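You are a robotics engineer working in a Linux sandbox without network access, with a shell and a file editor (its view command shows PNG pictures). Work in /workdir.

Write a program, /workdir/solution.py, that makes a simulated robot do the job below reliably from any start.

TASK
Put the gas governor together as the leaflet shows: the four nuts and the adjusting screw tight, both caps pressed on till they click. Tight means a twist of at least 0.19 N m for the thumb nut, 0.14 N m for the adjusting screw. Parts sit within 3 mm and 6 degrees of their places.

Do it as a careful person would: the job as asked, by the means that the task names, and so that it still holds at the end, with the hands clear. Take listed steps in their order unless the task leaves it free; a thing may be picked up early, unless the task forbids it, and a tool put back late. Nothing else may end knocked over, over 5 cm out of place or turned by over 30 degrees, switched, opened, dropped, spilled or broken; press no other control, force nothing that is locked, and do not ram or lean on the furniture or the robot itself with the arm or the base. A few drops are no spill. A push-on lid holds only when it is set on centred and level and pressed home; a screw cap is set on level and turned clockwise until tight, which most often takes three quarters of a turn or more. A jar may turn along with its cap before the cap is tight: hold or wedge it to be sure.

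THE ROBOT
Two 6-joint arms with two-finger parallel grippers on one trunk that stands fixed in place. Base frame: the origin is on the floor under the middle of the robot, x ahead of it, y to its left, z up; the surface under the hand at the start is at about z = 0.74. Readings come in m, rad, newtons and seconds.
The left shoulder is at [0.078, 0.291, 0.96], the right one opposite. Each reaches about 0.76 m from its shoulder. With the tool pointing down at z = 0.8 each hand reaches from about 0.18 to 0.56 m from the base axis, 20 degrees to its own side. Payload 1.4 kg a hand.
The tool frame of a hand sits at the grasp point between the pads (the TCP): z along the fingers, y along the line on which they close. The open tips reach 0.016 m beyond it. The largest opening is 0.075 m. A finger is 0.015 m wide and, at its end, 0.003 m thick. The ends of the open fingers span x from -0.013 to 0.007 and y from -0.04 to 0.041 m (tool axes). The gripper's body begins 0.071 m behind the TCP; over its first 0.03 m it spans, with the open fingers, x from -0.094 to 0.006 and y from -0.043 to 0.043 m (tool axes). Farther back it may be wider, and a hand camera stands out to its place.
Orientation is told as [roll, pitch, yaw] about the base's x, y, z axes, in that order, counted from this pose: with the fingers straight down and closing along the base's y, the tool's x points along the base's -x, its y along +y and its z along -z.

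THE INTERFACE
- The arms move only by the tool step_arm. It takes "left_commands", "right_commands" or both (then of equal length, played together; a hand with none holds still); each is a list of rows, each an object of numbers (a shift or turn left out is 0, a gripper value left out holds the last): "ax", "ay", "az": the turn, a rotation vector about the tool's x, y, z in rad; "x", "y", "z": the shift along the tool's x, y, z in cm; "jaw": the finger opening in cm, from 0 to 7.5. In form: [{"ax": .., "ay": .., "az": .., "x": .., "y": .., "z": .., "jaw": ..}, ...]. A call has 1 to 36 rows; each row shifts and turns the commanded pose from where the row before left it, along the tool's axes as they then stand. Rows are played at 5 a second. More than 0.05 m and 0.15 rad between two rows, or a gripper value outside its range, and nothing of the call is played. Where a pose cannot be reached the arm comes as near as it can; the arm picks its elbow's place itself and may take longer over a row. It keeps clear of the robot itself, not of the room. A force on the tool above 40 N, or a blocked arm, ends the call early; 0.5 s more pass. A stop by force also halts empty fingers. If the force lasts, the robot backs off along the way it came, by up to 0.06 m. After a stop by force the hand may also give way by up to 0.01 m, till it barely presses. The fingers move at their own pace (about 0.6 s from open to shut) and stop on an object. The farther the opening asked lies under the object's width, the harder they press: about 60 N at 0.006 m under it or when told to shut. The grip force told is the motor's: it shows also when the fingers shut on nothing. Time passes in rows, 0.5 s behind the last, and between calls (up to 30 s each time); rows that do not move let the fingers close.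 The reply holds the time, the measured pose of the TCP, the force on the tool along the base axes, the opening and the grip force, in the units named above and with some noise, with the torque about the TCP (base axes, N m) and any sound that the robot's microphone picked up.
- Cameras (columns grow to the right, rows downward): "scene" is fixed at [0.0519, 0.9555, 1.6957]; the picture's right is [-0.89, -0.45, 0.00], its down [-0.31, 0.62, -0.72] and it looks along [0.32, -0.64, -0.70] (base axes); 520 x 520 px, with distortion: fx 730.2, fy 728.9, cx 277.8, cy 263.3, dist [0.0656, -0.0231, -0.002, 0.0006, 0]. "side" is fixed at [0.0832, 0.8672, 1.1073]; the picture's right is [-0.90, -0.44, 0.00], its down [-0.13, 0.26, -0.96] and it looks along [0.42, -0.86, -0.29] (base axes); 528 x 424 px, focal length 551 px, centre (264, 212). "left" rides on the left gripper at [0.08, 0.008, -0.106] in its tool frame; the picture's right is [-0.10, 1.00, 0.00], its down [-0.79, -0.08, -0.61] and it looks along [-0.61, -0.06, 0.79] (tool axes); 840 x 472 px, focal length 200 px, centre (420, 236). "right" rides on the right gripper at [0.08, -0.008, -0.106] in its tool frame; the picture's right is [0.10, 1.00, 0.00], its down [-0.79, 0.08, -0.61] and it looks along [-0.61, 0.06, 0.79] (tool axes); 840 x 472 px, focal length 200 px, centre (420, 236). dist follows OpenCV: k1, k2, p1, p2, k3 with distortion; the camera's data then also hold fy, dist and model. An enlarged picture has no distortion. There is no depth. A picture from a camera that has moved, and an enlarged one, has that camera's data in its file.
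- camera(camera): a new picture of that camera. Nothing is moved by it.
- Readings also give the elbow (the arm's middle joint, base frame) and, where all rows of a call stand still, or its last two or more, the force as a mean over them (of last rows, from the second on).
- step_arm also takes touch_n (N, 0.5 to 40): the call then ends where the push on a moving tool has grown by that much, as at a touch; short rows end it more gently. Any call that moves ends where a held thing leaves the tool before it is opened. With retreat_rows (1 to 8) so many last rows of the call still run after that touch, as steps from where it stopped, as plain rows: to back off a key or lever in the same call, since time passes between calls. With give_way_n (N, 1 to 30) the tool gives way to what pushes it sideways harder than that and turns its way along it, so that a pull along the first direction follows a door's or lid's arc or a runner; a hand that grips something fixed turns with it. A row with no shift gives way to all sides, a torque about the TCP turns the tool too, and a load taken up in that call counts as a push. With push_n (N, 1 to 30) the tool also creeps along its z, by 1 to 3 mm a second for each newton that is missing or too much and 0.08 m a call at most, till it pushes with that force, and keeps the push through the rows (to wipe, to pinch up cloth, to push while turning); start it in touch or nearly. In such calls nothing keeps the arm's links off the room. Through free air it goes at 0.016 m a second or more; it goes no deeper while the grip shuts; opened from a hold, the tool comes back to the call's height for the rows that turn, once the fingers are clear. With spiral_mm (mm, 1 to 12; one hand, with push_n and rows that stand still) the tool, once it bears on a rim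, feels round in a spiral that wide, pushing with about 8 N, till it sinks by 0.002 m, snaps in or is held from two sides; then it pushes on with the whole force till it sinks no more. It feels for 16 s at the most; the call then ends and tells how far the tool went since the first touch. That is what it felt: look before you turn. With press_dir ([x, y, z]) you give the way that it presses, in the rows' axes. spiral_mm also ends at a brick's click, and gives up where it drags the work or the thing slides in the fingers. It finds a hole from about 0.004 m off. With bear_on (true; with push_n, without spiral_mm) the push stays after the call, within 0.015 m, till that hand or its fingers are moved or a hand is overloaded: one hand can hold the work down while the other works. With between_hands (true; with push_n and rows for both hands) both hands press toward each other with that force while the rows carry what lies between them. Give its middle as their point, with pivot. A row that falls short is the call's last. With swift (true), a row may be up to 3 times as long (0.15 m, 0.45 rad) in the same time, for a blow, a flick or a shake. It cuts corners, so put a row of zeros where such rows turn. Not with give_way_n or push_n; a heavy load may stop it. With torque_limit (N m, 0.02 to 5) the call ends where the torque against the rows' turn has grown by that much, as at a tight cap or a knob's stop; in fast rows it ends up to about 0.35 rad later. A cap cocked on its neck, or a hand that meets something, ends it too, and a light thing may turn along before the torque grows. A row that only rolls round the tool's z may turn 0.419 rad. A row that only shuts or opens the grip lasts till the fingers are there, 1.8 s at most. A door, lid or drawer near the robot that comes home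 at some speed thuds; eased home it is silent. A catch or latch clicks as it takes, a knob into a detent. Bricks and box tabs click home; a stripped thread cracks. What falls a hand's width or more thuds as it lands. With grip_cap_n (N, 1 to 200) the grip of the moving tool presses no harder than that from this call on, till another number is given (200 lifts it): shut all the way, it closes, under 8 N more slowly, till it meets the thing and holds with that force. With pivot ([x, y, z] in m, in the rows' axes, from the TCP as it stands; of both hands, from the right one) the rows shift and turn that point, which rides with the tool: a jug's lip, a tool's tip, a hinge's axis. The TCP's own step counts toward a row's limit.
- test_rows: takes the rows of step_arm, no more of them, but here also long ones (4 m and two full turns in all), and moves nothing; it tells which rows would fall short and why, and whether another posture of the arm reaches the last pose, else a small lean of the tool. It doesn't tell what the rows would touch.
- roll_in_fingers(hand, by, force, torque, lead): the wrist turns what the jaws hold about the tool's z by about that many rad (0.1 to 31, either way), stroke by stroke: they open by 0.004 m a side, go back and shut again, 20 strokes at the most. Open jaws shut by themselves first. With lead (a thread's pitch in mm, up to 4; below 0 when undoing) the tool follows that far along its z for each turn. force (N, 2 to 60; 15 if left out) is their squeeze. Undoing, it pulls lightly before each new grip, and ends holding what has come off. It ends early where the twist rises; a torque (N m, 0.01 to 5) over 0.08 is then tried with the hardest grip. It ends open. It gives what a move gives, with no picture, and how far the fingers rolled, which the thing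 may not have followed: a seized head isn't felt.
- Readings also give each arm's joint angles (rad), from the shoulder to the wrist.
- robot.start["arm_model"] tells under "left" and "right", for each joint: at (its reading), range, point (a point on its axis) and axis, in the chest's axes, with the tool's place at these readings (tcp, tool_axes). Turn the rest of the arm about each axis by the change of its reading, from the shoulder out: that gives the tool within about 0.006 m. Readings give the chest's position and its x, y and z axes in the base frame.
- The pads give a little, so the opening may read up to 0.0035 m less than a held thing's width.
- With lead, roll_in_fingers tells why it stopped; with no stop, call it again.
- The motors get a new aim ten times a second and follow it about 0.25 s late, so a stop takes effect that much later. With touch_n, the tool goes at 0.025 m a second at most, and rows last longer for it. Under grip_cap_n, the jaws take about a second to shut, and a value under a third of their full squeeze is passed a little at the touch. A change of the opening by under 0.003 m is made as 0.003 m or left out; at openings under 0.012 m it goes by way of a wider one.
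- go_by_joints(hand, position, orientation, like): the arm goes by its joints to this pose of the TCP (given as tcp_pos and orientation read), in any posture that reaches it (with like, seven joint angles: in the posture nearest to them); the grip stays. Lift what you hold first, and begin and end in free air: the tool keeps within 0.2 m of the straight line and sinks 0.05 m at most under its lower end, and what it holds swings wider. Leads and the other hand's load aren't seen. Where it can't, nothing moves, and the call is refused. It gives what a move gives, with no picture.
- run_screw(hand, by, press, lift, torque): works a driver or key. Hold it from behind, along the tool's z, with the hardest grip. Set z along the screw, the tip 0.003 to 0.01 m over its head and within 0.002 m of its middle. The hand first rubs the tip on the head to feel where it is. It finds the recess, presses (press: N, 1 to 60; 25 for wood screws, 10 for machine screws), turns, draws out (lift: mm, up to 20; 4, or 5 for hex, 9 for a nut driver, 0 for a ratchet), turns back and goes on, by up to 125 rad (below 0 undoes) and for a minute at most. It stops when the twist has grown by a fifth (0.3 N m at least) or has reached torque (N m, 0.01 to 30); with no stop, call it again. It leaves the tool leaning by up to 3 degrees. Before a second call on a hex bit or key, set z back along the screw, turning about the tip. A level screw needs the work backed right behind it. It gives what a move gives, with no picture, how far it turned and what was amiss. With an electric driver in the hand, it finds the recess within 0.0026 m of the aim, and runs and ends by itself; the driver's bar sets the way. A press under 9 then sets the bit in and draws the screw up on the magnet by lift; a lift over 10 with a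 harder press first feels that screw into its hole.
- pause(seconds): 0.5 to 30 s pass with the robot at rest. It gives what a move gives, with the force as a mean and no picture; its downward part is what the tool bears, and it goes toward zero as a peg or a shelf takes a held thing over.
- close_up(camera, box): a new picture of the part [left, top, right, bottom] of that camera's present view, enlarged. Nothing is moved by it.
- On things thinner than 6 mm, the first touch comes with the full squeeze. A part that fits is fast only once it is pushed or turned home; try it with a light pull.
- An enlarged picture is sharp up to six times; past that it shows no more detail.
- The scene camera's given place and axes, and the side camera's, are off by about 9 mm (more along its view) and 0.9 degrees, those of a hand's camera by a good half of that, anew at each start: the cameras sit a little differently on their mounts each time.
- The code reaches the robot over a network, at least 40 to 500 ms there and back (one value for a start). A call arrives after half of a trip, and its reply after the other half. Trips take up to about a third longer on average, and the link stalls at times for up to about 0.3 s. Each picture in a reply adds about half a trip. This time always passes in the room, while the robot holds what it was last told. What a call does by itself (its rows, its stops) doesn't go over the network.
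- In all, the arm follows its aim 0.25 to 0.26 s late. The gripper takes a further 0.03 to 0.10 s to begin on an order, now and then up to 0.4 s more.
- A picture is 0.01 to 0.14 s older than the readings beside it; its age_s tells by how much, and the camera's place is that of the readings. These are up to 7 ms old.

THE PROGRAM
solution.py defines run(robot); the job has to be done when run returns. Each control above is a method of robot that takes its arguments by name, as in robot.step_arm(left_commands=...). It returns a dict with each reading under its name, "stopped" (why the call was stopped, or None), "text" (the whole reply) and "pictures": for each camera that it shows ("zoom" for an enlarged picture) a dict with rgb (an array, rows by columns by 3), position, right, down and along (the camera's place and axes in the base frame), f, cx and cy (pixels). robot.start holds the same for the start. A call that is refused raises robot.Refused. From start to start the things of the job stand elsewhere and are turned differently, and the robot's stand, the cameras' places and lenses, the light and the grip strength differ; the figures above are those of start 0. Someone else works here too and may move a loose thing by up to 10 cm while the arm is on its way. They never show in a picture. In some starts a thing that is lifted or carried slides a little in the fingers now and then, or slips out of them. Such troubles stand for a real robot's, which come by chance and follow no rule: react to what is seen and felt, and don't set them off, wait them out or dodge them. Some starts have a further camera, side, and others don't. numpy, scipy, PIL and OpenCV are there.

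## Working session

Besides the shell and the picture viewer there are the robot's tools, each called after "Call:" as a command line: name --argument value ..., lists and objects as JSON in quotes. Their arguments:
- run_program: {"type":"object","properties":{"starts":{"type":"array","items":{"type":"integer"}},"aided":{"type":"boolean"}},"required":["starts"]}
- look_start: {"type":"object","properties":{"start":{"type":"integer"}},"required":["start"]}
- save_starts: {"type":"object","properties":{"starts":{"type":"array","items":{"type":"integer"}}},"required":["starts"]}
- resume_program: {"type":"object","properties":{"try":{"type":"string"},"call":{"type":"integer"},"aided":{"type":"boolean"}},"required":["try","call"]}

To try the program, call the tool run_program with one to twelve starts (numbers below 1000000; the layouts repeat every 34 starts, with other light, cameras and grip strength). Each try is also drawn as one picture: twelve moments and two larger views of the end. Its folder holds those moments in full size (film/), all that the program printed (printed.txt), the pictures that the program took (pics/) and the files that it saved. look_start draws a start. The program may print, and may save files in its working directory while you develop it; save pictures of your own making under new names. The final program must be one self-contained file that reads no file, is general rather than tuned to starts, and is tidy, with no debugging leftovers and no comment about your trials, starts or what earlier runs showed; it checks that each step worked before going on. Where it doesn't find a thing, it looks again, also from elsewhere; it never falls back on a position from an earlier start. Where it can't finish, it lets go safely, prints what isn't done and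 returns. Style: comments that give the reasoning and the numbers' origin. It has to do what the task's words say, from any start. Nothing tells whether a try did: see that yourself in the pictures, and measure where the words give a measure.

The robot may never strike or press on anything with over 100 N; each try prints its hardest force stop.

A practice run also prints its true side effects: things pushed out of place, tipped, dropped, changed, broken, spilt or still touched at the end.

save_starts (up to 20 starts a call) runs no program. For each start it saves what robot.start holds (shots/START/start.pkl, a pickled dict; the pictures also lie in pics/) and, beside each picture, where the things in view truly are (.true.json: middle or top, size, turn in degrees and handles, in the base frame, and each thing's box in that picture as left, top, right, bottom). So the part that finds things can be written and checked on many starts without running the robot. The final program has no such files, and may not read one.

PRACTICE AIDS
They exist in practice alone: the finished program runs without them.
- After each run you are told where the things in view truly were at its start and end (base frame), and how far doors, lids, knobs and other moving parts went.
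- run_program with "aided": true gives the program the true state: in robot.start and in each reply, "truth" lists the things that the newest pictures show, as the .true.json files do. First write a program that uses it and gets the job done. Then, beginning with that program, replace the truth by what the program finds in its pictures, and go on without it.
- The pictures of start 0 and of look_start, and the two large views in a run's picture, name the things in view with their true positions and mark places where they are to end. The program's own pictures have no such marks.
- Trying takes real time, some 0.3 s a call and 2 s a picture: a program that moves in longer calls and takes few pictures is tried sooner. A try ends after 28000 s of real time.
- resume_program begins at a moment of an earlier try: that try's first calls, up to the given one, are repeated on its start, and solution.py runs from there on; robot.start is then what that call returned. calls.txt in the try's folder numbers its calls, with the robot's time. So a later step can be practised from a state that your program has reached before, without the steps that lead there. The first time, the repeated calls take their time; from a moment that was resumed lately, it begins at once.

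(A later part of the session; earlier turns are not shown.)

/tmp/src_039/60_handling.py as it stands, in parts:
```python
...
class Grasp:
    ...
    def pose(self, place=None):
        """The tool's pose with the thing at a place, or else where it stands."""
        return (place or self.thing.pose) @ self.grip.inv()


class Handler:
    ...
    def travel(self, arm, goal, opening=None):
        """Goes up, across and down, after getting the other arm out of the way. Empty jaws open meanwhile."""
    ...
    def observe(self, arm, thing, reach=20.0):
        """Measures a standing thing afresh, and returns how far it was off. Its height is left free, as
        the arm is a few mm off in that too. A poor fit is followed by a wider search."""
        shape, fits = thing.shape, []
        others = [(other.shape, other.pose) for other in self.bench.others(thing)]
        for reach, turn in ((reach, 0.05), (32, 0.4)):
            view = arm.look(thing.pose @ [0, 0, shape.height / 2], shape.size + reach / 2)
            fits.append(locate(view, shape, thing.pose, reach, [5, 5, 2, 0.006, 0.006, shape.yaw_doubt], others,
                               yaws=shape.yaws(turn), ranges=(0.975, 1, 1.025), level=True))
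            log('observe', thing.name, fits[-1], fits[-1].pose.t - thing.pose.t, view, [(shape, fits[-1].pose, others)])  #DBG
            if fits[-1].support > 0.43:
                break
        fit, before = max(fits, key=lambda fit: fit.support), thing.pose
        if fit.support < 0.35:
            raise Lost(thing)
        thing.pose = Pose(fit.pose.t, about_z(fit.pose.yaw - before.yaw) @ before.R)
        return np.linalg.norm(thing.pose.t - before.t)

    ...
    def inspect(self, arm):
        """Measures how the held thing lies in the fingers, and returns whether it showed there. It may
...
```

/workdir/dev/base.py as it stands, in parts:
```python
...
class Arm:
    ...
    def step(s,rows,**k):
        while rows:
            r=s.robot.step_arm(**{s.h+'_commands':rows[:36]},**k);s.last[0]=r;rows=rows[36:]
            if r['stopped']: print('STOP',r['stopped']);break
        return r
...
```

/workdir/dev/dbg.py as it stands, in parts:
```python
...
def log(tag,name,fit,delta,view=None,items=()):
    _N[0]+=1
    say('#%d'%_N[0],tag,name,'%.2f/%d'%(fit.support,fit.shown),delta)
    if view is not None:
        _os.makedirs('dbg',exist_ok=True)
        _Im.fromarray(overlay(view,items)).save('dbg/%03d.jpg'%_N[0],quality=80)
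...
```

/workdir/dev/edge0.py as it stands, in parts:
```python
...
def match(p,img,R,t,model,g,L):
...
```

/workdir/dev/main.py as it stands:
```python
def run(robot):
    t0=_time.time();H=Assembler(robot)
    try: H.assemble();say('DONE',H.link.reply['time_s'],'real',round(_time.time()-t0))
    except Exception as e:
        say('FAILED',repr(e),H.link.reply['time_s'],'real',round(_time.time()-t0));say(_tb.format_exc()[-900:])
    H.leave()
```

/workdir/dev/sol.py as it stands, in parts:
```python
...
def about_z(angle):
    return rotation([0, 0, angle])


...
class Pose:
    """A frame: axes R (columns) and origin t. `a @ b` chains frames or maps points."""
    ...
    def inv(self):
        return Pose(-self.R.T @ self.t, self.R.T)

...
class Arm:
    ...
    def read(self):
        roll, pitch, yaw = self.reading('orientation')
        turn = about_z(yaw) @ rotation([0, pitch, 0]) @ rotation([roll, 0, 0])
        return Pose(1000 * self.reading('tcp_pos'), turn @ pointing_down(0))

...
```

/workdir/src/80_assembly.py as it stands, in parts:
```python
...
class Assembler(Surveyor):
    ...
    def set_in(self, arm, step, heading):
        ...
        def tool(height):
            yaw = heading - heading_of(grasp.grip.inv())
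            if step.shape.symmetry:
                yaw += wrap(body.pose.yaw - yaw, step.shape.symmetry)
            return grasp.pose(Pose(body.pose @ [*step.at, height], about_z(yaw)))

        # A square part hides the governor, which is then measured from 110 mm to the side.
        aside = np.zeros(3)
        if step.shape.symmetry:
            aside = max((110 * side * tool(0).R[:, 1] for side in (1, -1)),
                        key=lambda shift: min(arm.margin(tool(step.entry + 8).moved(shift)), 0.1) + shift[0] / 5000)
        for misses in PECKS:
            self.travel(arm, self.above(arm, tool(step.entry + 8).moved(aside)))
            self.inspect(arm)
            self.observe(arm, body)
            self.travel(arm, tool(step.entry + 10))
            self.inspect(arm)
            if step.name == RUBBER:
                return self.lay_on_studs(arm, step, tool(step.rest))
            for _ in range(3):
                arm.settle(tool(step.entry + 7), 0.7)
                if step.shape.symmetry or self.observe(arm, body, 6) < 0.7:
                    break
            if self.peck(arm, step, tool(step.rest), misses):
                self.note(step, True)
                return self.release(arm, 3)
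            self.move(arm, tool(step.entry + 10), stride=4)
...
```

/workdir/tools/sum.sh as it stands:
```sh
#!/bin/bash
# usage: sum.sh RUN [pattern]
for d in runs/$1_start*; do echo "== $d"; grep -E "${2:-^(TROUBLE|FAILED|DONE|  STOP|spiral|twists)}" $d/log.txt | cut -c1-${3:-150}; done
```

Call:
run_program --starts '[0,1,2,4,5,6,7,8]' --aided true

```text
start 0: the program ran to its end; ended at 2045 s after 1433 calls; force stops 0; side effects: none; picture: runs/042_start0/film.png
truly, at the start (base frame, m): governor body middle [0.5, 0.113, 0.775], turned -97.0 degrees; filter ring middle [0.297, 0.059, 0.756], turned 43.0 degrees; valve spindle middle [0.408, 0.408, 0.762], turned 124.0 degrees; diaphragm middle [0.504, 0.297, 0.75], turned 113.0 degrees; spring middle [0.367, 0.097, 0.759], turned -91.0 degrees; spring button middle [0.373, 0.141, 0.747], turned -89.0 degrees; governor cover middle [0.47, -0.093, 0.775], turned -90.0 degrees; thumb nut middle [0.613, 0.149, 0.746], turned 26.0 degrees; thumb nut middle [0.446, -0.003, 0.746], turned 119.0 degrees; thumb nut middle [0.546, -0.19, 0.746], turned 40.0 degrees; thumb nut middle [0.622, 0.092, 0.746], turned 66.0 degrees; adjusting screw middle [0.351, -0.039, 0.752], turned 51.0 degrees; dust cap middle [0.37, -0.223, 0.753], turned -128.0 degrees; test point cap middle [0.483, 0.474, 0.749], turned 118.0 degrees
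truly, at the end (base frame, m): governor body middle [0.361, 0.281, 0.775], turned 86.0 degrees; filter ring middle [0.361, 0.282, 0.768], turned 83.0 degrees; valve spindle middle [0.361, 0.281, 0.774], turned 102.0 degrees; diaphragm middle [0.361, 0.282, 0.796], turned 176.0 degrees; spring middle [0.361, 0.282, 0.819], turned -32.0 degrees; spring button middle [0.361, 0.282, 0.84], turned -67.0 degrees; governor cover middle [0.362, 0.281, 0.823], turned 86.0 degrees; thumb nut middle [0.398, 0.24, 0.8], turned -15.0 degrees; thumb nut middle [0.325, 0.323, 0.8], turned -40.0 degrees; thumb nut middle [0.403, 0.318, 0.8], turned 35.0 degrees; thumb nut middle [0.32, 0.245, 0.8], turned -44.0 degrees; adjusting screw middle [0.362, 0.281, 0.861], turned 97.0 degrees; dust cap middle [0.362, 0.281, 0.864], turned -37.0 degrees; test point cap middle [0.366, 0.345, 0.792], turned -134.0 degrees; swirl disc middle [0.445, 0.72, 0.791], turned -90.0 degrees; swirl disc rest middle [0.445, 0.72, 0.745], turned -90.0 degrees

start 1: the program ran to its end; ended at 2025 s after 1288 calls; force stops 0; side effects: none; picture: runs/042_start1/film.png
truly, at the start (base frame, m): governor body middle [0.393, 0.178, 0.775], turned 1.0 degrees; filter ring middle [0.526, 0.104, 0.756], turned 89.0 degrees; valve spindle middle [0.354, 0.289, 0.762], turned 125.0 degrees; diaphragm middle [0.517, 0.475, 0.75], turned 162.0 degrees; spring middle [0.399, 0.414, 0.759], turned -131.0 degrees; spring button middle [0.325, 0.46, 0.747], turned 71.0 degrees; governor cover middle [0.559, -0.095, 0.775], turned -9.0 degrees; thumb nut middle [0.523, 0.174, 0.746], turned -158.0 degrees; thumb nut middle [0.431, 0.035, 0.746], turned -108.0 degrees; thumb nut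 middle [0.635, 0.248, 0.746], turned -136.0 degrees; thumb nut middle [0.495, 0.024, 0.746], turned 76.0 degrees; adjusting screw middle [0.332, -0.098, 0.752], turned 24.0 degrees; dust cap middle [0.657, 0.117, 0.753], turned -80.0 degrees; test point cap middle [0.488, 0.344, 0.749], turned 53.0 degrees
truly, at the end (base frame, m): governor body middle [0.393, 0.179, 0.775], turned 1.0 degrees; filter ring middle [0.392, 0.179, 0.768], turned -167.0 degrees; valve spindle middle [0.393, 0.179, 0.774], turned 103.0 degrees; diaphragm middle [0.392, 0.179, 0.796], turned -90.0 degrees; spring middle [0.392, 0.179, 0.819], turned -173.0 degrees; spring button middle [0.392, 0.178, 0.84], turned 16.0 degrees; governor cover middle [0.392, 0.179, 0.823], turned 1.0 degrees; thumb nut middle [0.354, 0.139, 0.8], turned 170.0 degrees; thumb nut middle [0.431, 0.218, 0.8], turned -2.0 degrees; thumb nut middle [0.432, 0.14, 0.8], turned 147.0 degrees; thumb nut middle [0.353, 0.217, 0.8], turned -93.0 degrees; adjusting screw middle [0.392, 0.179, 0.861], turned 148.0 degrees; dust cap middle [0.392, 0.179, 0.864], turned -109.0 degrees; test point cap middle [0.457, 0.179, 0.792], turned 48.0 degrees

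start 2: the program ran to its end; ended at 1936 s after 1479 calls; force stops 0; side effects: none; picture: runs/042_start2/film.png
truly, at the start (base frame, m): governor body middle [0.487, 0.187, 0.775], turned -75.0 degrees; filter ring middle [0.258, 0.111, 0.756], turned -16.0 degrees; valve spindle middle [0.381, 0.211, 0.762], turned -169.0 degrees; diaphragm middle [0.518, 0.366, 0.75], turned 58.0 degrees; spring middle [0.418, 0.311, 0.759], turned 38.0 degrees; spring button middle [0.472, 0.488, 0.747], turned -24.0 degrees; governor cover middle [0.494, 0.004, 0.775], turned 39.0 degrees; thumb nut middle [0.305, -0.092, 0.746], turned -124.0 degrees; thumb nut middle [0.292, 0.398, 0.746], turned -112.0 degrees; thumb nut middle [0.293, 0.249, 0.746], turned -174.0 degrees; thumb nut middle [0.371, -0.036, 0.746], turned -164.0 degrees; adjusting screw middle [0.397, -0.221, 0.752], turned 154.0 degrees; dust cap middle [0.408, -0.148, 0.753], turned -19.0 degrees; test point cap middle [0.401, 0.504, 0.749], turned 107.0 degrees
truly, at the end (base frame, m): governor body middle [0.314, 0.053, 0.775], turned -92.0 degrees; filter ring middle [0.314, 0.053, 0.768], turned 9.0 degrees; valve spindle middle [0.314, 0.053, 0.774], turned 146.0 degrees; diaphragm middle [0.315, 0.052, 0.796], turned -2.0 degrees; spring middle [0.315, 0.053, 0.819], turned -16.0 degrees; spring button middle [0.315, 0.053, 0.84], turned -102.0 degrees; governor cover middle [0.314, 0.053, 0.823], turned 178.0 degrees; thumb nut middle [0.276, 0.093, 0.8], turned -126.0 degrees; thumb nut middle [0.354, 0.09, 0.8], turned -159.0 degrees; thumb nut middle [0.352, 0.012, 0.8], turned 146.0 degrees; thumb nut middle [0.274, 0.015, 0.8], turned 79.0 degrees; adjusting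 screw middle [0.314, 0.053, 0.861], turned -165.0 degrees; dust cap middle [0.314, 0.053, 0.865], turned 12.0 degrees; test point cap middle [0.312, -0.011, 0.792], turned -16.0 degrees

start 4: the program ran to its end; ended at 1768 s after 1365 calls; force stops 0; side effects: none; picture: runs/042_start4/film.png
truly, at the start (base frame, m): governor body middle [0.441, 0.26, 0.775], turned -91.0 degrees; filter ring middle [0.55, 0.287, 0.756], turned -154.0 degrees; valve spindle middle [0.55, 0.473, 0.762], turned -130.0 degrees; diaphragm middle [0.292, 0.179, 0.75], turned 156.0 degrees; spring middle [0.358, 0.445, 0.759], turned -105.0 degrees; spring button middle [0.25, 0.312, 0.747], turned -68.0 degrees; governor cover middle [0.594, 0.102, 0.775], turned -84.0 degrees; thumb nut middle [0.621, 0.208, 0.746], turned -51.0 degrees; thumb nut middle [0.43, -0.071, 0.746], turned 168.0 degrees; thumb nut middle [0.559, -0.151, 0.746], turned 110.0 degrees; thumb nut middle [0.476, 0.02, 0.746], turned 31.0 degrees; adjusting screw middle [0.616, -0.055, 0.752], turned 38.0 degrees; dust cap middle [0.431, 0.126, 0.753], turned 125.0 degrees; test point cap middle [0.38, 0.38, 0.749], turned -104.0 degrees
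truly, at the end (base frame, m): governor body middle [0.441, 0.26, 0.775], turned -91.0 degrees; filter ring middle [0.44, 0.26, 0.768], turned -72.0 degrees; valve spindle middle [0.44, 0.261, 0.774], turned -158.0 degrees; diaphragm middle [0.44, 0.26, 0.796], turned -91.0 degrees; spring middle [0.44, 0.26, 0.819], turned -142.0 degrees; spring button middle [0.44, 0.26, 0.84], turned -6.0 degrees; governor cover middle [0.44, 0.261, 0.823], turned -92.0 degrees; thumb nut middle [0.48, 0.298, 0.8], turned -81.0 degrees; thumb nut middle [0.402, 0.3, 0.8], turned 18.0 degrees; thumb nut middle [0.401, 0.222, 0.8], turned 48.0 degrees; thumb nut middle [0.479, 0.22, 0.8], turned 68.0 degrees; adjusting screw middle [0.44, 0.261, 0.861], turned 109.0 degrees; dust cap middle [0.44, 0.261, 0.864], turned 156.0 degrees; test point cap middle [0.439, 0.196, 0.792], turned 152.0 degrees

start 5: the program ran to its end; ended at 1823 s after 1440 calls; force stops 0; side effects: none; picture: runs/042_start5/film.png
truly, at the start (base frame, m): governor body middle [0.55, -0.053, 0.775], turned 17.0 degrees; filter ring middle [0.411, 0.129, 0.756], turned 14.0 degrees; valve spindle middle [0.331, 0.251, 0.762], turned 90.0 degrees; diaphragm middle [0.597, 0.346, 0.75], turned 25.0 degrees; spring middle [0.427, -0.032, 0.759], turned -90.0 degrees; spring button middle [0.474, 0.175, 0.747], turned 38.0 degrees; governor cover middle [0.406, -0.317, 0.775], turned -86.0 degrees; thumb nut middle [0.375, 0.016, 0.746], turned -91.0 degrees; thumb nut middle [0.524, -0.164, 0.746], turned 37.0 degrees; thumb nut middle [0.632, -0.237, 0.746], turned 114.0 degrees; thumb nut middle [0.304, -0.02, 0.746], turned 117.0 degrees; adjusting screw middle [0.53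, 0.104, 0.752], turned -108.0 degrees; dust cap middle [0.517, -0.232, 0.753], turned 75.0 degrees; test point cap middle [0.359, 0.14, 0.749], turned 130.0 degrees
truly, at the end (base frame, m): governor body middle [0.433, 0.317, 0.775], turned 92.0 degrees; filter ring middle [0.432, 0.317, 0.768], turned 46.0 degrees; valve spindle middle [0.432, 0.318, 0.774], turned 106.0 degrees; diaphragm middle [0.432, 0.318, 0.796], turned 92.0 degrees; spring middle [0.432, 0.318, 0.819], turned 50.0 degrees; spring button middle [0.432, 0.318, 0.84], turned 61.0 degrees; governor cover middle [0.433, 0.318, 0.823], turned 2.0 degrees; thumb nut middle [0.473, 0.28, 0.8], turned -125.0 degrees; thumb nut middle [0.395, 0.277, 0.8], turned -117.0 degrees; thumb nut middle [0.47, 0.358, 0.8], turned -152.0 degrees; thumb nut middle [0.392, 0.355, 0.8], turned -123.0 degrees; adjusting screw middle [0.433, 0.318, 0.861], turned 10.0 degrees; dust cap middle [0.433, 0.318, 0.864], turned 114.0 degrees; test point cap middle [0.43, 0.381, 0.792], turned -109.0 degrees; swirl disc middle [0.495, 0.62, 0.791], turned -90.0 degrees; swirl disc rest middle [0.495, 0.62, 0.745], turned -90.0 degrees

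start 6: the program ran to its end; ended at 2077 s after 1526 calls; force stops 0; side effects: none; picture: runs/042_start6/film.png
truly, at the start (base frame, m): governor body middle [0.506, 0.139, 0.775], turned 8.0 degrees; filter ring middle [0.563, 0.264, 0.756], turned 160.0 degrees; valve spindle middle [0.536, 0.339, 0.762], turned 54.0 degrees; diaphragm middle [0.352, 0.22, 0.75], turned -12.0 degrees; spring middle [0.438, 0.38, 0.759], turned 162.0 degrees; spring button middle [0.471, 0.308, 0.747], turned 57.0 degrees; governor cover middle [0.498, -0.145, 0.775], turned 80.0 degrees; thumb nut middle [0.625, 0.065, 0.746], turned 18.0 degrees; thumb nut middle [0.569, -0.263, 0.746], turned 119.0 degrees; thumb nut middle [0.404, -0.038, 0.746], turned -108.0 degrees; thumb nut middle [0.538, 0.023, 0.746], turned -43.0 degrees; adjusting screw middle [0.656, -0.066, 0.752], turned -123.0 degrees; dust cap middle [0.484, -0.317, 0.753], turned 2.0 degrees; test point cap middle [0.642, 0.021, 0.749], turned -160.0 degrees
truly, at the end (base frame, m): governor body middle [0.35, -0.01, 0.775], turned -4.0 degrees; filter ring middle [0.35, -0.01, 0.768], turned -146.0 degrees; valve spindle middle [0.35, -0.01, 0.774], turned -5.0 degrees; diaphragm middle [0.35, -0.01, 0.796], turned -4.0 degrees; spring middle [0.35, -0.01, 0.819], turned 95.0 degrees; spring button middle [0.35, -0.011, 0.84], turned 1.0 degrees; governor cover middle [0.351, -0.01, 0.823], turned 176.0 degrees; thumb nut middle [0.386, -0.052, 0.8], turned 178.0 degrees; thumb nut middle [0.314, 0.032, 0.8], turned -58.0 degrees; thumb nut middle [0.392, 0.026, 0.8], turned -148.0 degrees; thumb nut middle [0.308, -0.046, 0.8], turned -168.0 degrees; adjusting screw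 middle [0.351, -0.01, 0.861], turned -100.0 degrees; dust cap middle [0.351, -0.01, 0.864], turned 35.0 degrees; test point cap middle [0.414, -0.015, 0.792], turned -130.0 degrees

start 7: the program ran to its end; ended at 1996 s after 1443 calls; force stops 0; side effects: none; picture: runs/042_start7/film.png
truly, at the start (base frame, m): governor body middle [0.4, 0.222, 0.775], turned 82.0 degrees; filter ring middle [0.421, -0.173, 0.756], turned -100.0 degrees; valve spindle middle [0.46, 0.065, 0.762], turned 25.0 degrees; diaphragm middle [0.563, 0.265, 0.75], turned -167.0 degrees; spring middle [0.282, 0.241, 0.759], turned -97.0 degrees; spring button middle [0.4, 0.076, 0.747], turned -71.0 degrees; governor cover middle [0.317, -0.317, 0.775], turned -168.0 degrees; thumb nut middle [0.455, -0.079, 0.746], turned 56.0 degrees; thumb nut middle [0.532, -0.154, 0.746], turned -5.0 degrees; thumb nut middle [0.529, 0.022, 0.746], turned 93.0 degrees; thumb nut middle [0.558, -0.328, 0.746], turned 78.0 degrees; adjusting screw middle [0.36, -0.049, 0.752], turned -90.0 degrees; dust cap middle [0.288, -0.169, 0.753], turned -107.0 degrees; test point cap middle [0.307, 0.344, 0.749], turned -157.0 degrees
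truly, at the end (base frame, m): governor body middle [0.4, 0.222, 0.775], turned 82.0 degrees; filter ring middle [0.399, 0.223, 0.768], turned -31.0 degrees; valve spindle middle [0.4, 0.222, 0.774], turned 127.0 degrees; diaphragm middle [0.4, 0.223, 0.796], turned 172.0 degrees; spring middle [0.399, 0.223, 0.819], turned -57.0 degrees; spring button middle [0.399, 0.222, 0.84], turned -56.0 degrees; governor cover middle [0.4, 0.223, 0.823], turned -98.0 degrees; thumb nut middle [0.433, 0.178, 0.8], turned 29.0 degrees; thumb nut middle [0.356, 0.189, 0.8], turned -169.0 degrees; thumb nut middle [0.367, 0.266, 0.8], turned 154.0 degrees; thumb nut middle [0.444, 0.255, 0.8], turned -145.0 degrees; adjusting screw middle [0.4, 0.223, 0.861], turned 0.0 degrees; dust cap middle [0.4, 0.223, 0.864], turned -79.0 degrees; test point cap middle [0.409, 0.285, 0.792], turned -88.0 degrees; swirl disc rest middle [0.445, 0.67, 0.745], turned -90.0 degrees

start 8: the program ran to its end; ended at 2108 s after 1463 calls; force stops 0; side effects: none; picture: runs/042_start8/film.png
truly, at the start (base frame, m): governor body middle [0.4, 0.416, 0.775], turned -32.0 degrees; filter ring middle [0.313, 0.202, 0.756], turned -93.0 degrees; valve spindle middle [0.268, 0.447, 0.762], turned 121.0 degrees; diaphragm middle [0.602, 0.477, 0.75], turned 75.0 degrees; spring middle [0.305, 0.276, 0.759], turned 86.0 degrees; spring button middle [0.33, 0.545, 0.747], turned 18.0 degrees; governor cover middle [0.502, -0.109, 0.775], turned 177.0 degrees; thumb nut middle [0.565, 0.072, 0.746], turned -32.0 degrees; thumb nut middle [0.552, 0.231, 0.746], turned -131.0 degrees; thumb nut middle [0.479, 0.077, 0.746], turned 119.0 degrees; thumb nut middle [0.395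, 0.195, 0.746], turned 68.0 degrees; adjusting screw middle [0.342, 0.019, 0.752], turned -177.0 degrees; dust cap middle [0.387, -0.11, 0.753], turned -9.0 degrees; test point cap middle [0.542, 0.329, 0.749], turned 24.0 degrees
truly, at the end (base frame, m): governor body middle [0.399, 0.41, 0.775], turned 16.0 degrees; filter ring middle [0.399, 0.41, 0.768], turned -55.0 degrees; valve spindle middle [0.399, 0.41, 0.774], turned 82.0 degrees; diaphragm middle [0.399, 0.41, 0.796], turned 106.0 degrees; spring middle [0.399, 0.41, 0.819], turned 108.0 degrees; governor cover middle [0.399, 0.409, 0.823], turned 17.0 degrees; thumb nut middle [0.447, 0.383, 0.8], turned -71.0 degrees; thumb nut middle [0.35, 0.436, 0.8], turned 60.0 degrees; thumb nut middle [0.372, 0.361, 0.8], turned 109.0 degrees; thumb nut middle [0.425, 0.458, 0.8], turned 113.0 degrees; adjusting screw middle [0.399, 0.409, 0.861], turned -114.0 degrees; dust cap middle [0.399, 0.409, 0.865], turned 76.0 degrees; test point cap middle [0.46, 0.427, 0.792], turned 126.0 degrees
```

```bash
cd /workdir; tools/sum.sh 042 '^(TROUBLE|FAILED|DONE|  STOP|  >> .*heard)' 130 | grep -v "heard: snap"; echo; grep -h "^twists" runs/042_start*/log.txt | awk '{print $(NF-2),$(NF-1),$NF}' | tr '\n' ' ' ; echo; for n in "filter ring" "valve spindle" "spring \[" "spring button" cover "thumb nut" "adjusting" "test point" "dust cap"; do echo -n "$n: "; for d in runs/042_start*; do grep -c "^ends $n" $d/log.txt; done | tr '\n' ' '; echo; done; grep -h "^pressed" runs/042_start*/log.txt | awk '{print $2,$(NF-1),$NF}' | tr '\n' ';'
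```

```text
== runs/042_start0
DONE 2040.5 real 1215
== runs/042_start1
DONE 2017.9 real 1212
== runs/042_start2
TROUBLE the valve spindle is not where it was 322.7
DONE 1928.5 real 1196
== runs/042_start4
DONE 1762.8 real 1101
== runs/042_start5
DONE 1818.4 real 1077
== runs/042_start6
TROUBLE the valve spindle is not where it was 323.6
DONE 2070.5 real 1206
== runs/042_start7
DONE 1990.1 real 1136
== runs/042_start8
TROUBLE the valve spindle is not where it was 341.3
TROUBLE the cover has moved 791.5
DONE 2102.8 real 1184

0.27 0.30 0.38] 0.27 0.30 0.40] 0.22 0.25 0.34] 0.21 0.28 0.37] 0.18 0.22 0.31] 0.22 0.29 0.36] 0.20 0.27 0.31] 0.11 0.23 0.27] [0.00 0.31 0.32] 0.24 0.29 0.39] 0.19 0.16 0.31] 0.26 0.29 0.35] 0.15 0.22 0.32] 0.18 0.24 0.32] 0.20 0.30 0.36] [0.00 0.24 0.35] 0.11 0.25 0.32] 0.02 0.04 0.06] 0.28 0.15 0.10] [0.00 0.35 0.31] 0.12 0.29 0.40] 0.21 0.24 0.31] 0.20 0.21 0.27] 0.15 0.24 0.32] 0.22 0.30 0.39] 0.17 0.24 0.37] 0.20 0.20 0.35] 0.20 0.17 0.28] 0.02 0.04 0.02] -0.01 0.02 0.07] 0.09 0.14 0.21] 0.10 0.22 0.32] 0.19 0.35 0.33] 0.18 0.30 0.31] 0.19 0.24 0.35] [0.00 0.21 0.26] 0.10 0.11 0.14] 0.25 0.29 0.33] 0.23 0.27 0.36] 0.25 0.24 0.35] 0.17 0.24 0.35] [0.00 0.24 0.42] 0.26 0.29 0.40] 0.21 0.28 0.33] 0.20 0.28 0.36] 0.16 0.22 0.32] 0.17 0.23 0.33] 
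filter ring: 1 1 2 1 1 1 1 3 
valve spindle: 1 1 1 1 1 1 1 1 
spring \[: 1 1 1 1 1 1 1 1 
spring button: 1 1 1 1 1 1 1 1 
cover: 1 1 13 1 1 4 1 3 
thumb nut: 4 4 4 4 4 4 4 4 
adjusting: 7 1 1 1 1 1 1 1 
test point: 1 1 1 1 1 1 1 1 
dust cap: 1 1 1 1 1 1 1 1 
diaphragm 5 -0.7;test 10 0.3;dust 10 -0.9;diaphragm 5 -0.9;test 10 0.2;dust 10 -0.2;diaphragm 5 -0.0;test 10 -0.4;dust 10 1.0;diaphragm 5 1.1;test 10 0.1;dust 10 -0.6;diaphragm 5 -0.0;test 10 -0.1;dust 10 -1.5;diaphragm 5 0.3;test 10 -0.2;dust 10 0.3;diaphragm 5 -0.1;test 10 0.0;dust 10 -0.8;diaphragm 5 0.2;test 10 0.1;dust 10 0.4;
```

```bash
cd /workdir && ls runs/042_start8; cat runs/042_start8/printed.txt | head; grep -n "button" runs/042_start8/log.txt | cut -c1-170
```

```text
calls.txt
dbg
film
film.png
log.txt
pics
printed.txt
solution.py
state
29:#28 examine spring button 0.79/133 [329.80 547.41 739.76   0.38   0.79]
30:surveyed 206.4 [('body', [401.0, 417.0]), ('filter ring', [312.0, 199.0]), ('valve spindle', [267.0, 448.0]), ('diaphragm', [605.0, 476.0]), ('spring', [302.0, 275.0])
90:surveyed 412.6 [('valve spindle', [269.0, 359.0]), ('diaphragm', [605.0, 476.0]), ('spring', [302.0, 275.0]), ('spring button', [330.0, 547.0]), ('cover', [508.0, -108
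194:STEP spring button 668.6
195:#90 observe spring button 0.68/132 [-1.80 -0.95  0.20]
196:#91 observe spring button 0.68/132 [ 0.70 -1.31  0.11]
199:#92 inspect spring button 0.69/108 [-0.17 -0.18 -0.78 -1.18 -0.04 -0.00]
200:#93 inspect spring button 0.65/106 [ 0.04  0.04 -0.03 -0.24  0.09 -0.00]
202:#95 inspect spring button 0.66/106 [-0.04 -0.01  0.05  0.14  0.01 -0.00]
214:ends spring button [ 0.83 -0.53 -1.95] [0 0]
215:TRUE spring button [ 0.00  0.00 93.00] seat 93 tilt 0 rel -24 body [400.00 411.00] 18.0
217:#100 sight spring button 0.38/132 [ 0.06  0.53 93.65 93.00  1.84]
```

```bash
cd /workdir && grep -h "^twists" runs/042_start{2,5,6}/log.txt | cut -c1-140; echo; grep -E "^ends cover|observe body|inspect cover|TRUE cover" runs/042_start2/log.txt | sed -n '/inspect cover/,/TRUE cover/p' | cut -c1-120; echo;  grep -E "^ends adj|observe body|inspect adj|TRUE adj" runs/042_start0/log.txt | sed -n '/inspect adj/,/TRUE adj/p' | cut -c1-120
```

```text
twists [0.00 0.07 0.12 0.09 0.14 0.17 0.26 0.29 0.35]
twists [ 0.00 -0.03  0.02  0.00  0.07  0.03  0.09  0.12  0.11  0.15  0.22  0.32]
twists [0.00 0.03 0.06 0.11 0.18 0.22 0.16 0.18 0.24 0.32]
twists [0.00 0.14 0.20 0.20 0.30 0.36]
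twists [0.00 0.24 0.35]
twists [0.00 0.20 0.18 0.15 0.24 0.32]
twists [0.00 0.21 0.22 0.30 0.39]
twists [0.00 0.17 0.24 0.37]
twists [0.00 0.17 0.20 0.20 0.35]
twists [0.00 0.20 0.17 0.28]
twists [0.00 0.01 0.02 0.06 0.02 0.02 0.04 0.02]
twists [ 0.00 -0.02 -0.02  0.05  0.00 -0.01  0.02  0.07]
twists [0.00 0.03 0.03 0.07 0.10 0.09 0.14 0.21]
twists [0.00 0.21 0.26 0.24 0.12 0.10 0.22 0.32]
twists [0.00 0.17 0.20 0.19 0.35 0.33]
twists [0.00 0.00 0.03 0.06 0.07 0.14 0.18 0.30 0.31]
twists [0.00 0.08 0.08 0.16 0.19 0.19 0.24 0.35]
twists [0.00 0.21 0.26]

#100 inspect cover 0.71/374 [ 0.86  0.17  0.06  0.25 -0.30 -0.19]
#101 inspect cover 0.69/375 [-0.00 -0.01  0.02  0.02 -0.00  0.00]
#105 inspect cover 0.80/346 [ 1.40  0.61  0.22  0.27 -0.69  0.05]
#106 inspect cover 0.80/346 [ 0.02  0.03 -0.07 -0.03 -0.05  0.02]
#107 observe body 0.68/669 [2.64 7.73 5.13]
#108 inspect cover 0.81/346 [-0.01 -0.00  0.05  0.01  0.03  0.03]
ends cover [-0.39 -0.32 21.71] [0 0]
ends cover [ 1.32 -0.69 21.44] [0.80 0.00]
ends cover [ 0.92  0.30 21.52] [0.25 0.76]
ends cover [-0.18  0.60 21.31] [-0.65  0.47]
ends cover [-1.60 -0.23 21.58] [-0.65 -0.47]
ends cover [ 0.07 -0.96 21.58] [ 0.25 -0.76]
#109 inspect cover 0.81/346 [-0.65  0.13 -0.16 -0.21 -0.85  2.57]
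#110 observe body 0.58/665 [-0.12  0.33  1.93]
#111 inspect cover 0.81/346 [-0.01 -0.00  0.06  0.02  0.05  0.02]
ends cover [ 0.37  0.33 20.60] [0 0]
ends cover [ 1.10  0.58 20.55] [1.50 0.00]
ends cover [ 1.39  1.24 20.22] [1.06 1.06]
ends cover [ 0.11  1.87 20.32] [0.00 1.50]
ends cover [-0.81  0.95 20.10] [-1.06  1.06]
ends cover [-1.12 -0.24 19.72] [-1.50  0.00]
ends cover [-1.13 -1.60 -1.38] [-1.06 -1.06]
TRUE cover [-1.00  0.00 48.00] seat 48 tilt 0 rel -90 body [314.00  52.00] -90.0

#180 inspect adjusting screw 0.81/129 [-0.11 -0.59 -0.55 -0.37 -0.45  0.00]
#181 inspect adjusting screw 0.80/129 [ 0.19 -0.02 -0.42  0.16 -0.16  0.00]
#182 observe body 0.63/1129 [ 0.00 -1.48  0.60]
#183 inspect adjusting screw 0.80/129 [ 0.08 -0.03 -0.10  0.10  0.03  0.00]
#184 observe body 0.60/1085 [ 0.27  0.98 -0.25]
#185 observe body 0.61/1082 [-0.00  0.43  0.18]
ends adjusting screw [-0.55 -0.27  4.82] [0 0]
ends adjusting screw [ 0.36 -0.47  5.19] [0.80 0.00]
ends adjusting screw [-0.07  1.15  4.83] [0.25 0.76]
ends adjusting screw [-0.56  1.25  5.24] [-0.65  0.47]
ends adjusting screw [-0.95 -0.16  5.43] [-0.65 -0.47]
ends adjusting screw [-0.25 -0.77  5.02] [ 0.25 -0.76]
#186 inspect adjusting screw 0.80/129 [-0.05  0.03  0.06 -0.06 -0.00 -0.00]
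#187 observe body 0.63/1135 [-0.47 -0.62  0.20]
#188 inspect adjusting screw 0.81/129 [ 0.04 -0.03 -0.04  0.07  0.03  0.00]
#189 observe body 0.60/1081 [ 0.44  0.00 -0.21]
ends adjusting screw [ 2.08 -0.34 -0.72] [0 0]
TRUE adjusting screw [ -1.00  -1.00 113.00] seat 108 tilt 0 rel 11 body [361.00 282.00] 86.0
```

```bash
cd /workdir && cat runs/042_start*/log.txt | grep -E "^#[0-9]+ (observe|inspect|sight|examine|caught)" | python3 -c "
import sys,re,collections,numpy as np
D=collections.defaultdict(list)
for l in sys.stdin:
    m=re.match(r'#\d+ (\w+) (.*?) (\d\.\d\d)/(\d+)',l);D[m.group(1),m.group(2)].append(float(m.group(3)))
for k in sorted(D): v=np.sort(D[k]);print(k,len(v),'low',v[:4],'med',np.median(v))
"; ls view | head -50 | tr '\n' ' '
```

```text
('caught', 'diaphragm') 16 low [0.13 0.14 0.14 0.14] med 0.38
('examine', 'adjusting screw') 8 low [0.71 0.74 0.75 0.79] med 0.79
('examine', 'cover') 8 low [0.73 0.75 0.78 0.8 ] med 0.81
('examine', 'diaphragm') 9 low [0.14 0.61 0.63 0.63] med 0.65
('examine', 'dust cap') 11 low [0.15 0.15 0.16 0.73] med 0.76
('examine', 'filter ring') 8 low [0.72 0.81 0.85 0.85] med 0.855
('examine', 'spring') 10 low [0.17 0.18 0.6  0.63] med 0.63
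('examine', 'spring button') 8 low [0.68 0.72 0.74 0.74] med 0.76
('examine', 'test point cap') 9 low [0.24 0.69 0.72 0.76] med 0.78
('examine', 'thumb nut') 32 low [0.52 0.58 0.59 0.59] med 0.68
('examine', 'valve spindle') 11 low [0.65 0.67 0.67 0.68] med 0.71
('inspect', 'adjusting screw') 30 low [0.65 0.66 0.66 0.66] med 0.77
('inspect', 'body') 10 low [0.69 0.72 0.72 0.73] med 0.74
('inspect', 'cover') 42 low [0.64 0.66 0.66 0.67] med 0.73
('inspect', 'diaphragm') 30 low [0.54 0.55 0.55 0.56] med 0.63
('inspect', 'dust cap') 34 low [0.63 0.64 0.67 0.68] med 0.73
('inspect', 'filter ring') 28 low [0.65 0.65 0.66 0.68] med 0.73
('inspect', 'spring') 24 low [0.5  0.51 0.51 0.53] med 0.57
('inspect', 'spring button') 24 low [0.63 0.63 0.63 0.64] med 0.66
('inspect', 'test point cap') 26 low [0.68 0.71 0.77 0.78] med 0.795
('inspect', 'thumb nut') 128 low [0.57 0.57 0.58 0.58] med 0.73
('inspect', 'valve spindle') 28 low [0.73 0.74 0.74 0.74] med 0.77
('observe', 'adjusting screw') 22 low [0.66 0.68 0.69 0.69] med 0.775
('observe', 'body') 634 low [0.42 0.42 0.43 0.44] med 0.59
('observe', 'cover') 41 low [0.67 0.67 0.67 0.75] med 0.79
('observe', 'diaphragm') 25 low [0.51 0.53 0.54 0.55] med 0.61
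('observe', 'dust cap') 31 low [0.61 0.62 0.62 0.62] med 0.7
('observe', 'filter ring') 22 low [0.76 0.77 0.78 0.8 ] med 0.83
('observe', 'spring') 16 low [0.59 0.59 0.6  0.6 ] med 0.655
('observe', 'spring button') 16 low [0.59 0.61 0.63 0.64] med 0.675
('observe', 'test point cap') 19 low [0.66 0.69 0.69 0.71] med 0.74
('observe', 'thumb nut') 112 low [0.55 0.61 0.63 0.63] med 0.72
('observe', 'valve spindle') 24 low [0.04 0.05 0.71 0.72] med 0.74
('sight', 'adjusting screw') 21 low [0.3  0.3  0.31 0.35] med 0.51
('sight', 'cover') 8 low [0.6  0.73 0.74 0.76] med 0.76
('sight', 'diaphragm') 8 low [0.48 0.53 0.62 0.62] med 0.625
('sight', 'dust cap') 11 low [0.21 0.29 0.34 0.35] med 0.63
('sight', 'filter ring') 8 low [0.56 0.74 0.77 0.78] med 0.79
('sight', 'spring') 9 low [0.32 0.58 0.59 0.61] med 0.63
('sight', 'spring button') 9 low [0.21 0.38 0.6  0.61] med 0.62
('sight', 'test point cap') 8 low [0.76 0.76 0.79 0.79] med 0.795
('sight', 'thumb nut') 64 low [0.61 0.62 0.65 0.66] med 0.755
('sight', 'valve spindle') 17 low [0.19 0.22 0.22 0.22] med 0.33
a.png b.png 
```

```bash
cd /workdir && grep -E "left the tool|thud|not in the fingers" runs/*/log.txt | cut -c1-170 | head -40; echo; grep -E "TROUBLE.*(where it was|has moved)" runs/*/log.txt | cut -c6-110; ls -d runs/*_start* | wc -l
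```

```text
runs/027_start17/log.txt:  STOP t347 stopped in row 3 (left hand): the held thing left the tool; the commanded pose is now the measured one
runs/027_start17/log.txt:FAILED Lost('the body is not in the fingers') 355.5 real 216
runs/027_start17/log.txt:    raise Lost(thing, 'is not in the fingers')
runs/027_start17/log.txt:<run_path>.Lost: the body is not in the fingers
runs/027_start3/log.txt:TROUBLE the diaphragm is not in the fingers 522.4
runs/029_start12/log.txt:  STOP t381 stopped in row 6 (left hand): the held thing left the tool; the commanded pose is now the measured one
runs/029_start12/log.txt:TROUBLE the body is not in the fingers 381.9
runs/031_start14/log.txt:  STOP t430 stopped in row 1 (left hand): the held thing left the tool; the commanded pose is now the measured one
runs/031_start14/log.txt:  STOP t446 stopped in row 1 (left hand): the held thing left the tool; the commanded pose is now the measured one
runs/031_start14/log.txt:  STOP t447 stopped in row 2 (left hand): the held thing left the tool; the commanded pose is now the measured one
runs/031_start14/log.txt:  STOP t487 stopped in row 1 (left hand): the held thing left the tool; the commanded pose is now the measured one
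runs/031_start14/log.txt:  STOP t498 stopped in row 1 (left hand): the held thing left the tool; the commanded pose is now the measured one
runs/037_start0/log.txt:  STOP t452 stopped in row 5 (left hand): the held thing left the tool; the commanded pose is now the measured one
runs/037_start0/log.txt:t452 l shut p [503.41 298.16 758.75] F [ 1.20 -0.50  0.20] w23.1 g3 stopped in row 5 (left hand): the held thing left the tool; 
runs/037_start12/log.txt:  STOP t569 stopped in row 1 (left hand): the held thing left the tool; the commanded pose is now the measured one
runs/037_start14/log.txt:  STOP t328 stopped in row 5 (left hand): the held thing left the tool; the commanded pose is now the measured one
runs/037_start14/log.txt:t328 l shut p [419.44 -59.62 761.37] F [-0.30  0.50  0.00] w20.3 g35 stopped in row 5 (left hand): the held thing left the tool; 
runs/037_start14/log.txt:  STOP t1002 stopped in row 24 (left hand): the held thing left the tool; the commanded pose is now the measured one
runs/037_start15/log.txt:  STOP t470 stopped in row 5 (left hand): the held thing left the tool; the commanded pose is now the measured one
runs/037_start15/log.txt:t470 l shut p [481.58 194.50 761.48] F [0.20 0.60 1.00] w23.4 g2 stopped in row 5 (left hand): the held thing left the tool; 
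runs/037_start17/log.txt:  >> t381 heard: thud
runs/037_start17/log.txt:  STOP t381 stopped in row 6 (right hand): the held thing left the tool; the commanded pose is now the measured one
runs/037_start17/log.txt:TROUBLE the filter ring is not in the fingers 382.3
runs/037_start17/log.txt:  STOP t631 stopped in row 5 (left hand): the held thing left the tool; the commanded pose is now the measured one
runs/037_start17/log.txt:t631 l shut p [325.55 134.36 760.78] F [ 1.80 -1.20 -1.10] w23.8 g0 stopped in row 5 (left hand): the held thing left the tool; 
runs/037_start3/log.txt:  STOP t432 stopped in row 5 (left hand): the held thing left the tool; the commanded pose is now the measured one
runs/037_start3/log.txt:t432 l shut p [532.34 480.59 766.90] F [0.30 0.40 1.20] w24.1 g3 stopped in row 5 (left hand): the held thing left the tool; 
runs/039_start13/log.txt:  STOP t1063 stopped in row 2 (left hand): the held thing left the tool; the commanded pose is now the measured one
runs/039_start13/log.txt:TROUBLE the diaphragm is not in the fingers 1064.1
runs/041_start12/log.txt:  STOP t326 stopped in row 7 (left hand): the held thing left the tool; the commanded pose is now the measured one
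runs/041_start12/log.txt:TROUBLE the body is not in the fingers 327.5

027_start10/log.txt:TROUBLE the body is not where it was 386.1
027_start14/log.txt:TROUBLE the body is not where it was 357.8
027_start17/log.txt:TROUBLE the thumb nut is not where it was 218.1
027_start3/log.txt:TROUBLE the diaphragm has moved 496.0
027_start7/log.txt:TROUBLE the diaphragm is not where it was 388.0
029_start10/log.txt:TROUBLE the body is not where it was 780.1
029_start10/log.txt:TROUBLE the body is not where it was 999.9
029_start12/log.txt:TROUBLE the cover is not where it was 213.7
029_start12/log.txt:TROUBLE the test point cap is not where it was 490.8
029_start14/log.txt:TROUBLE the filter ring is not where it was 228.2
029_start14/log.txt:TROUBLE the body is not where it was 439.7
029_start3/log.txt:TROUBLE the thumb nut is not where it was 694.5
029_start3/log.txt:TROUBLE the body is not where it was 982.9
029_start3/log.txt:TROUBLE the body is not where it was 1406.7
029_start3/log.txt:TROUBLE the body is not where it was 1506.6
029_start7/log.txt:TROUBLE the body is not where it was 991.2
029_start7/log.txt:TROUBLE the body is not where it was 1850.0
037_start0/log.txt:TROUBLE the body is not where it was 496.0
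037_start17/log.txt:TROUBLE the thumb nut is not where it was 1947.1
039_start1/log.txt:TROUBLE the valve spindle is not where it was 317.9
040_start13/log.txt:TROUBLE the body is not where it was 896.6
040_start14/log.txt:TROUBLE the body is not where it was 687.8
041_start13/log.txt:TROUBLE the filter ring is not where it was 291.2
041_start14/log.txt:TROUBLE the filter ring is not where it was 229.2
042_start2/log.txt:TROUBLE the valve spindle is not where it was 322.7
042_start6/log.txt:TROUBLE the valve spindle is not where it was 323.6
042_start8/log.txt:TROUBLE the valve spindle is not where it was 341.3
042_start8/log.txt:TROUBLE the cover has moved 791.5
92
```

```bash
cd /workdir && python3 - <<'EOF'
import re,glob,numpy as np
for f in sorted(glob.glob('runs/0[34]*/log.txt')):
    prev=None;out=[]
    for l in open(f):
        if ' shut ' in l: first=True
        m=re.match(r'#\d+ inspect (.*?) (\d\.\d\d)/\d+ \[(.*)\]',l)
        if m:
            v=np.array(m.group(3).split(),float)
            if np.linalg.norm(v[:3])>2.5 or np.linalg.norm(v[3:])>4: out.append('%s%s %s %s'%('*' if first else '',m.group(1),m.group(2),np.round(v).astype(int)))
            first=False
    if out: print(f[5:-8],'; '.join(out)[:330])
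EOF
```

```text
030_start14 *diaphragm 0.42 [ 2  0 -2  0  0  0]; *diaphragm 0.39 [ 2 -2  8 -2  1  2]
032_start14 *diaphragm 0.38 [ 3  0 -2 -1  2  0]
033_start14 *diaphragm 0.45 [ 2  2 -3  0  1  1]
034_start14 *diaphragm 0.46 [ 2  1 -3  0  1  0]
035_start14 *diaphragm 0.45 [ 2  0 -2  0  0  1]; *diaphragm 0.41 [ 3  1  3 -2  0  0]
037_start0 filter ring 0.68 [ 6  0 -2  1 13  0]
037_start10 filter ring 0.70 [ 3  0 -2  1  8  0]
037_start12 body 0.62 [-2  0  3  1 -5  1]
037_start14 *diaphragm 0.26 [ 3  3  3  0  0 -1]; diaphragm 0.12 [ 1 -4  1  0  0  0]; diaphragm 0.19 [3 4 1 3 0 1]
037_start15 body 0.75 [4 0 1 0 4 1]; filter ring 0.70 [ 3  0 -1  0  6  0]
037_start17 *diaphragm 0.32 [ 3  0  3  1  2 -1]; diaphragm 0.12 [-5  1 -1 -1 -1  3]; diaphragm 0.33 [ 8  2 10  0 12  3]
038_start0 *diaphragm 0.51 [-1 -1  2  0 -1 -1]; diaphragm 0.57 [1 0 4 0 1 0]
038_start3 diaphragm 0.65 [1 0 3 0 3 0]
038_start5 *diaphragm 0.54 [-1  0  3  0  0  0]
039_start13 *diaphragm 0.50 [0 0 3 0 0 0]; diaphragm 0.55 [-1  0  2  0 -5  0]; diaphragm 0.57 [0 0 3 0 0 4]; *diaphragm 0.56 [0 0 3 0 0 0]
039_start3 diaphragm 0.63 [ 1  0  4  0 -1  0]
039_start4 *diaphragm 0.59 [0 0 3 0 0 0]; *diaphragm 0.65 [ 0  0  4  0  0 -1]; *diaphragm 0.60 [ 0  0  5 -1  0 -1]
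040_start1 *diaphragm 0.58 [-3  0  0 -1  0  0]
040_start13 diaphragm 0.59 [ 0  0  7  0  0 -1]
040_start14 *diaphragm 0.44 [ 1  1 -2 -1  1  0]; diaphragm 0.59 [0 0 3 0 0 0]
040_start3 *diaphragm 0.57 [-2  1  1 -1 -1  0]
041_start12 *diaphragm 0.69 [-1  1  4  1  1  0]; diaphragm 0.54 [-1  0  6  0 -3 -2]; *diaphragm 0.65 [-3 -1  1  0  0  0]; diaphragm 0.64 [0 0 3 0 1 0]
041_start13 diaphragm 0.60 [0 0 4 0 0 0]; diaphragm 0.59 [ 0  0  7  0  0 -2]
041_start14 *valve spindle 0.83 [-3  0  0  0  0  0]; *diaphragm 0.52 [ 2  0 -2  0  0  0]
041_start3 diaphragm 0.58 [ 0  0  0  0 -5  0]
042_start5 *spring 0.65 [ 1  3  0  0 -1  0]
042_start6 *valve spindle 0.77 [-6  0  1  0  0  0]; *thumb nut 0.58 [-2  1 -2  0  0  0]
```

```bash
cd /workdir && python3 - <<'EOF'
p='src/60_handling.py';s=open(p).read()
s=s.replace('''        thing.pose = Pose(fit.pose.t, about_z(fit.pose.yaw - before.yaw) @ before.R)
''','''        # Any lean that the fit adds is the camera's. It is taken out about the upper part, where the hand works.
        upper = Pose([0, 0, 0.75 * shape.height])
        thing.pose = Pose(fit.pose @ upper.t, about_z(fit.pose.yaw - before.yaw) @ before.R) @ upper.inv()
''')
open(p,'w').write(s)
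p='src/80_assembly.py';s=open(p).read()
s=s.replace('''            self.inspect(arm)
            self.observe(arm, body)
            self.travel(arm, tool(step.entry + 10))
''','''            self.inspect(arm)
            for _ in range(4):  # each fit is held back a little by the last height
                if self.observe(arm, body) < (1 if step.shape.symmetry else 5):
                    break
            self.travel(arm, tool(step.entry + 10))
''')
open(p,'w').write(s)
EOF
python3 dev/build.py dev/dbg.py dev/main.py
```

```text
(no output)
```

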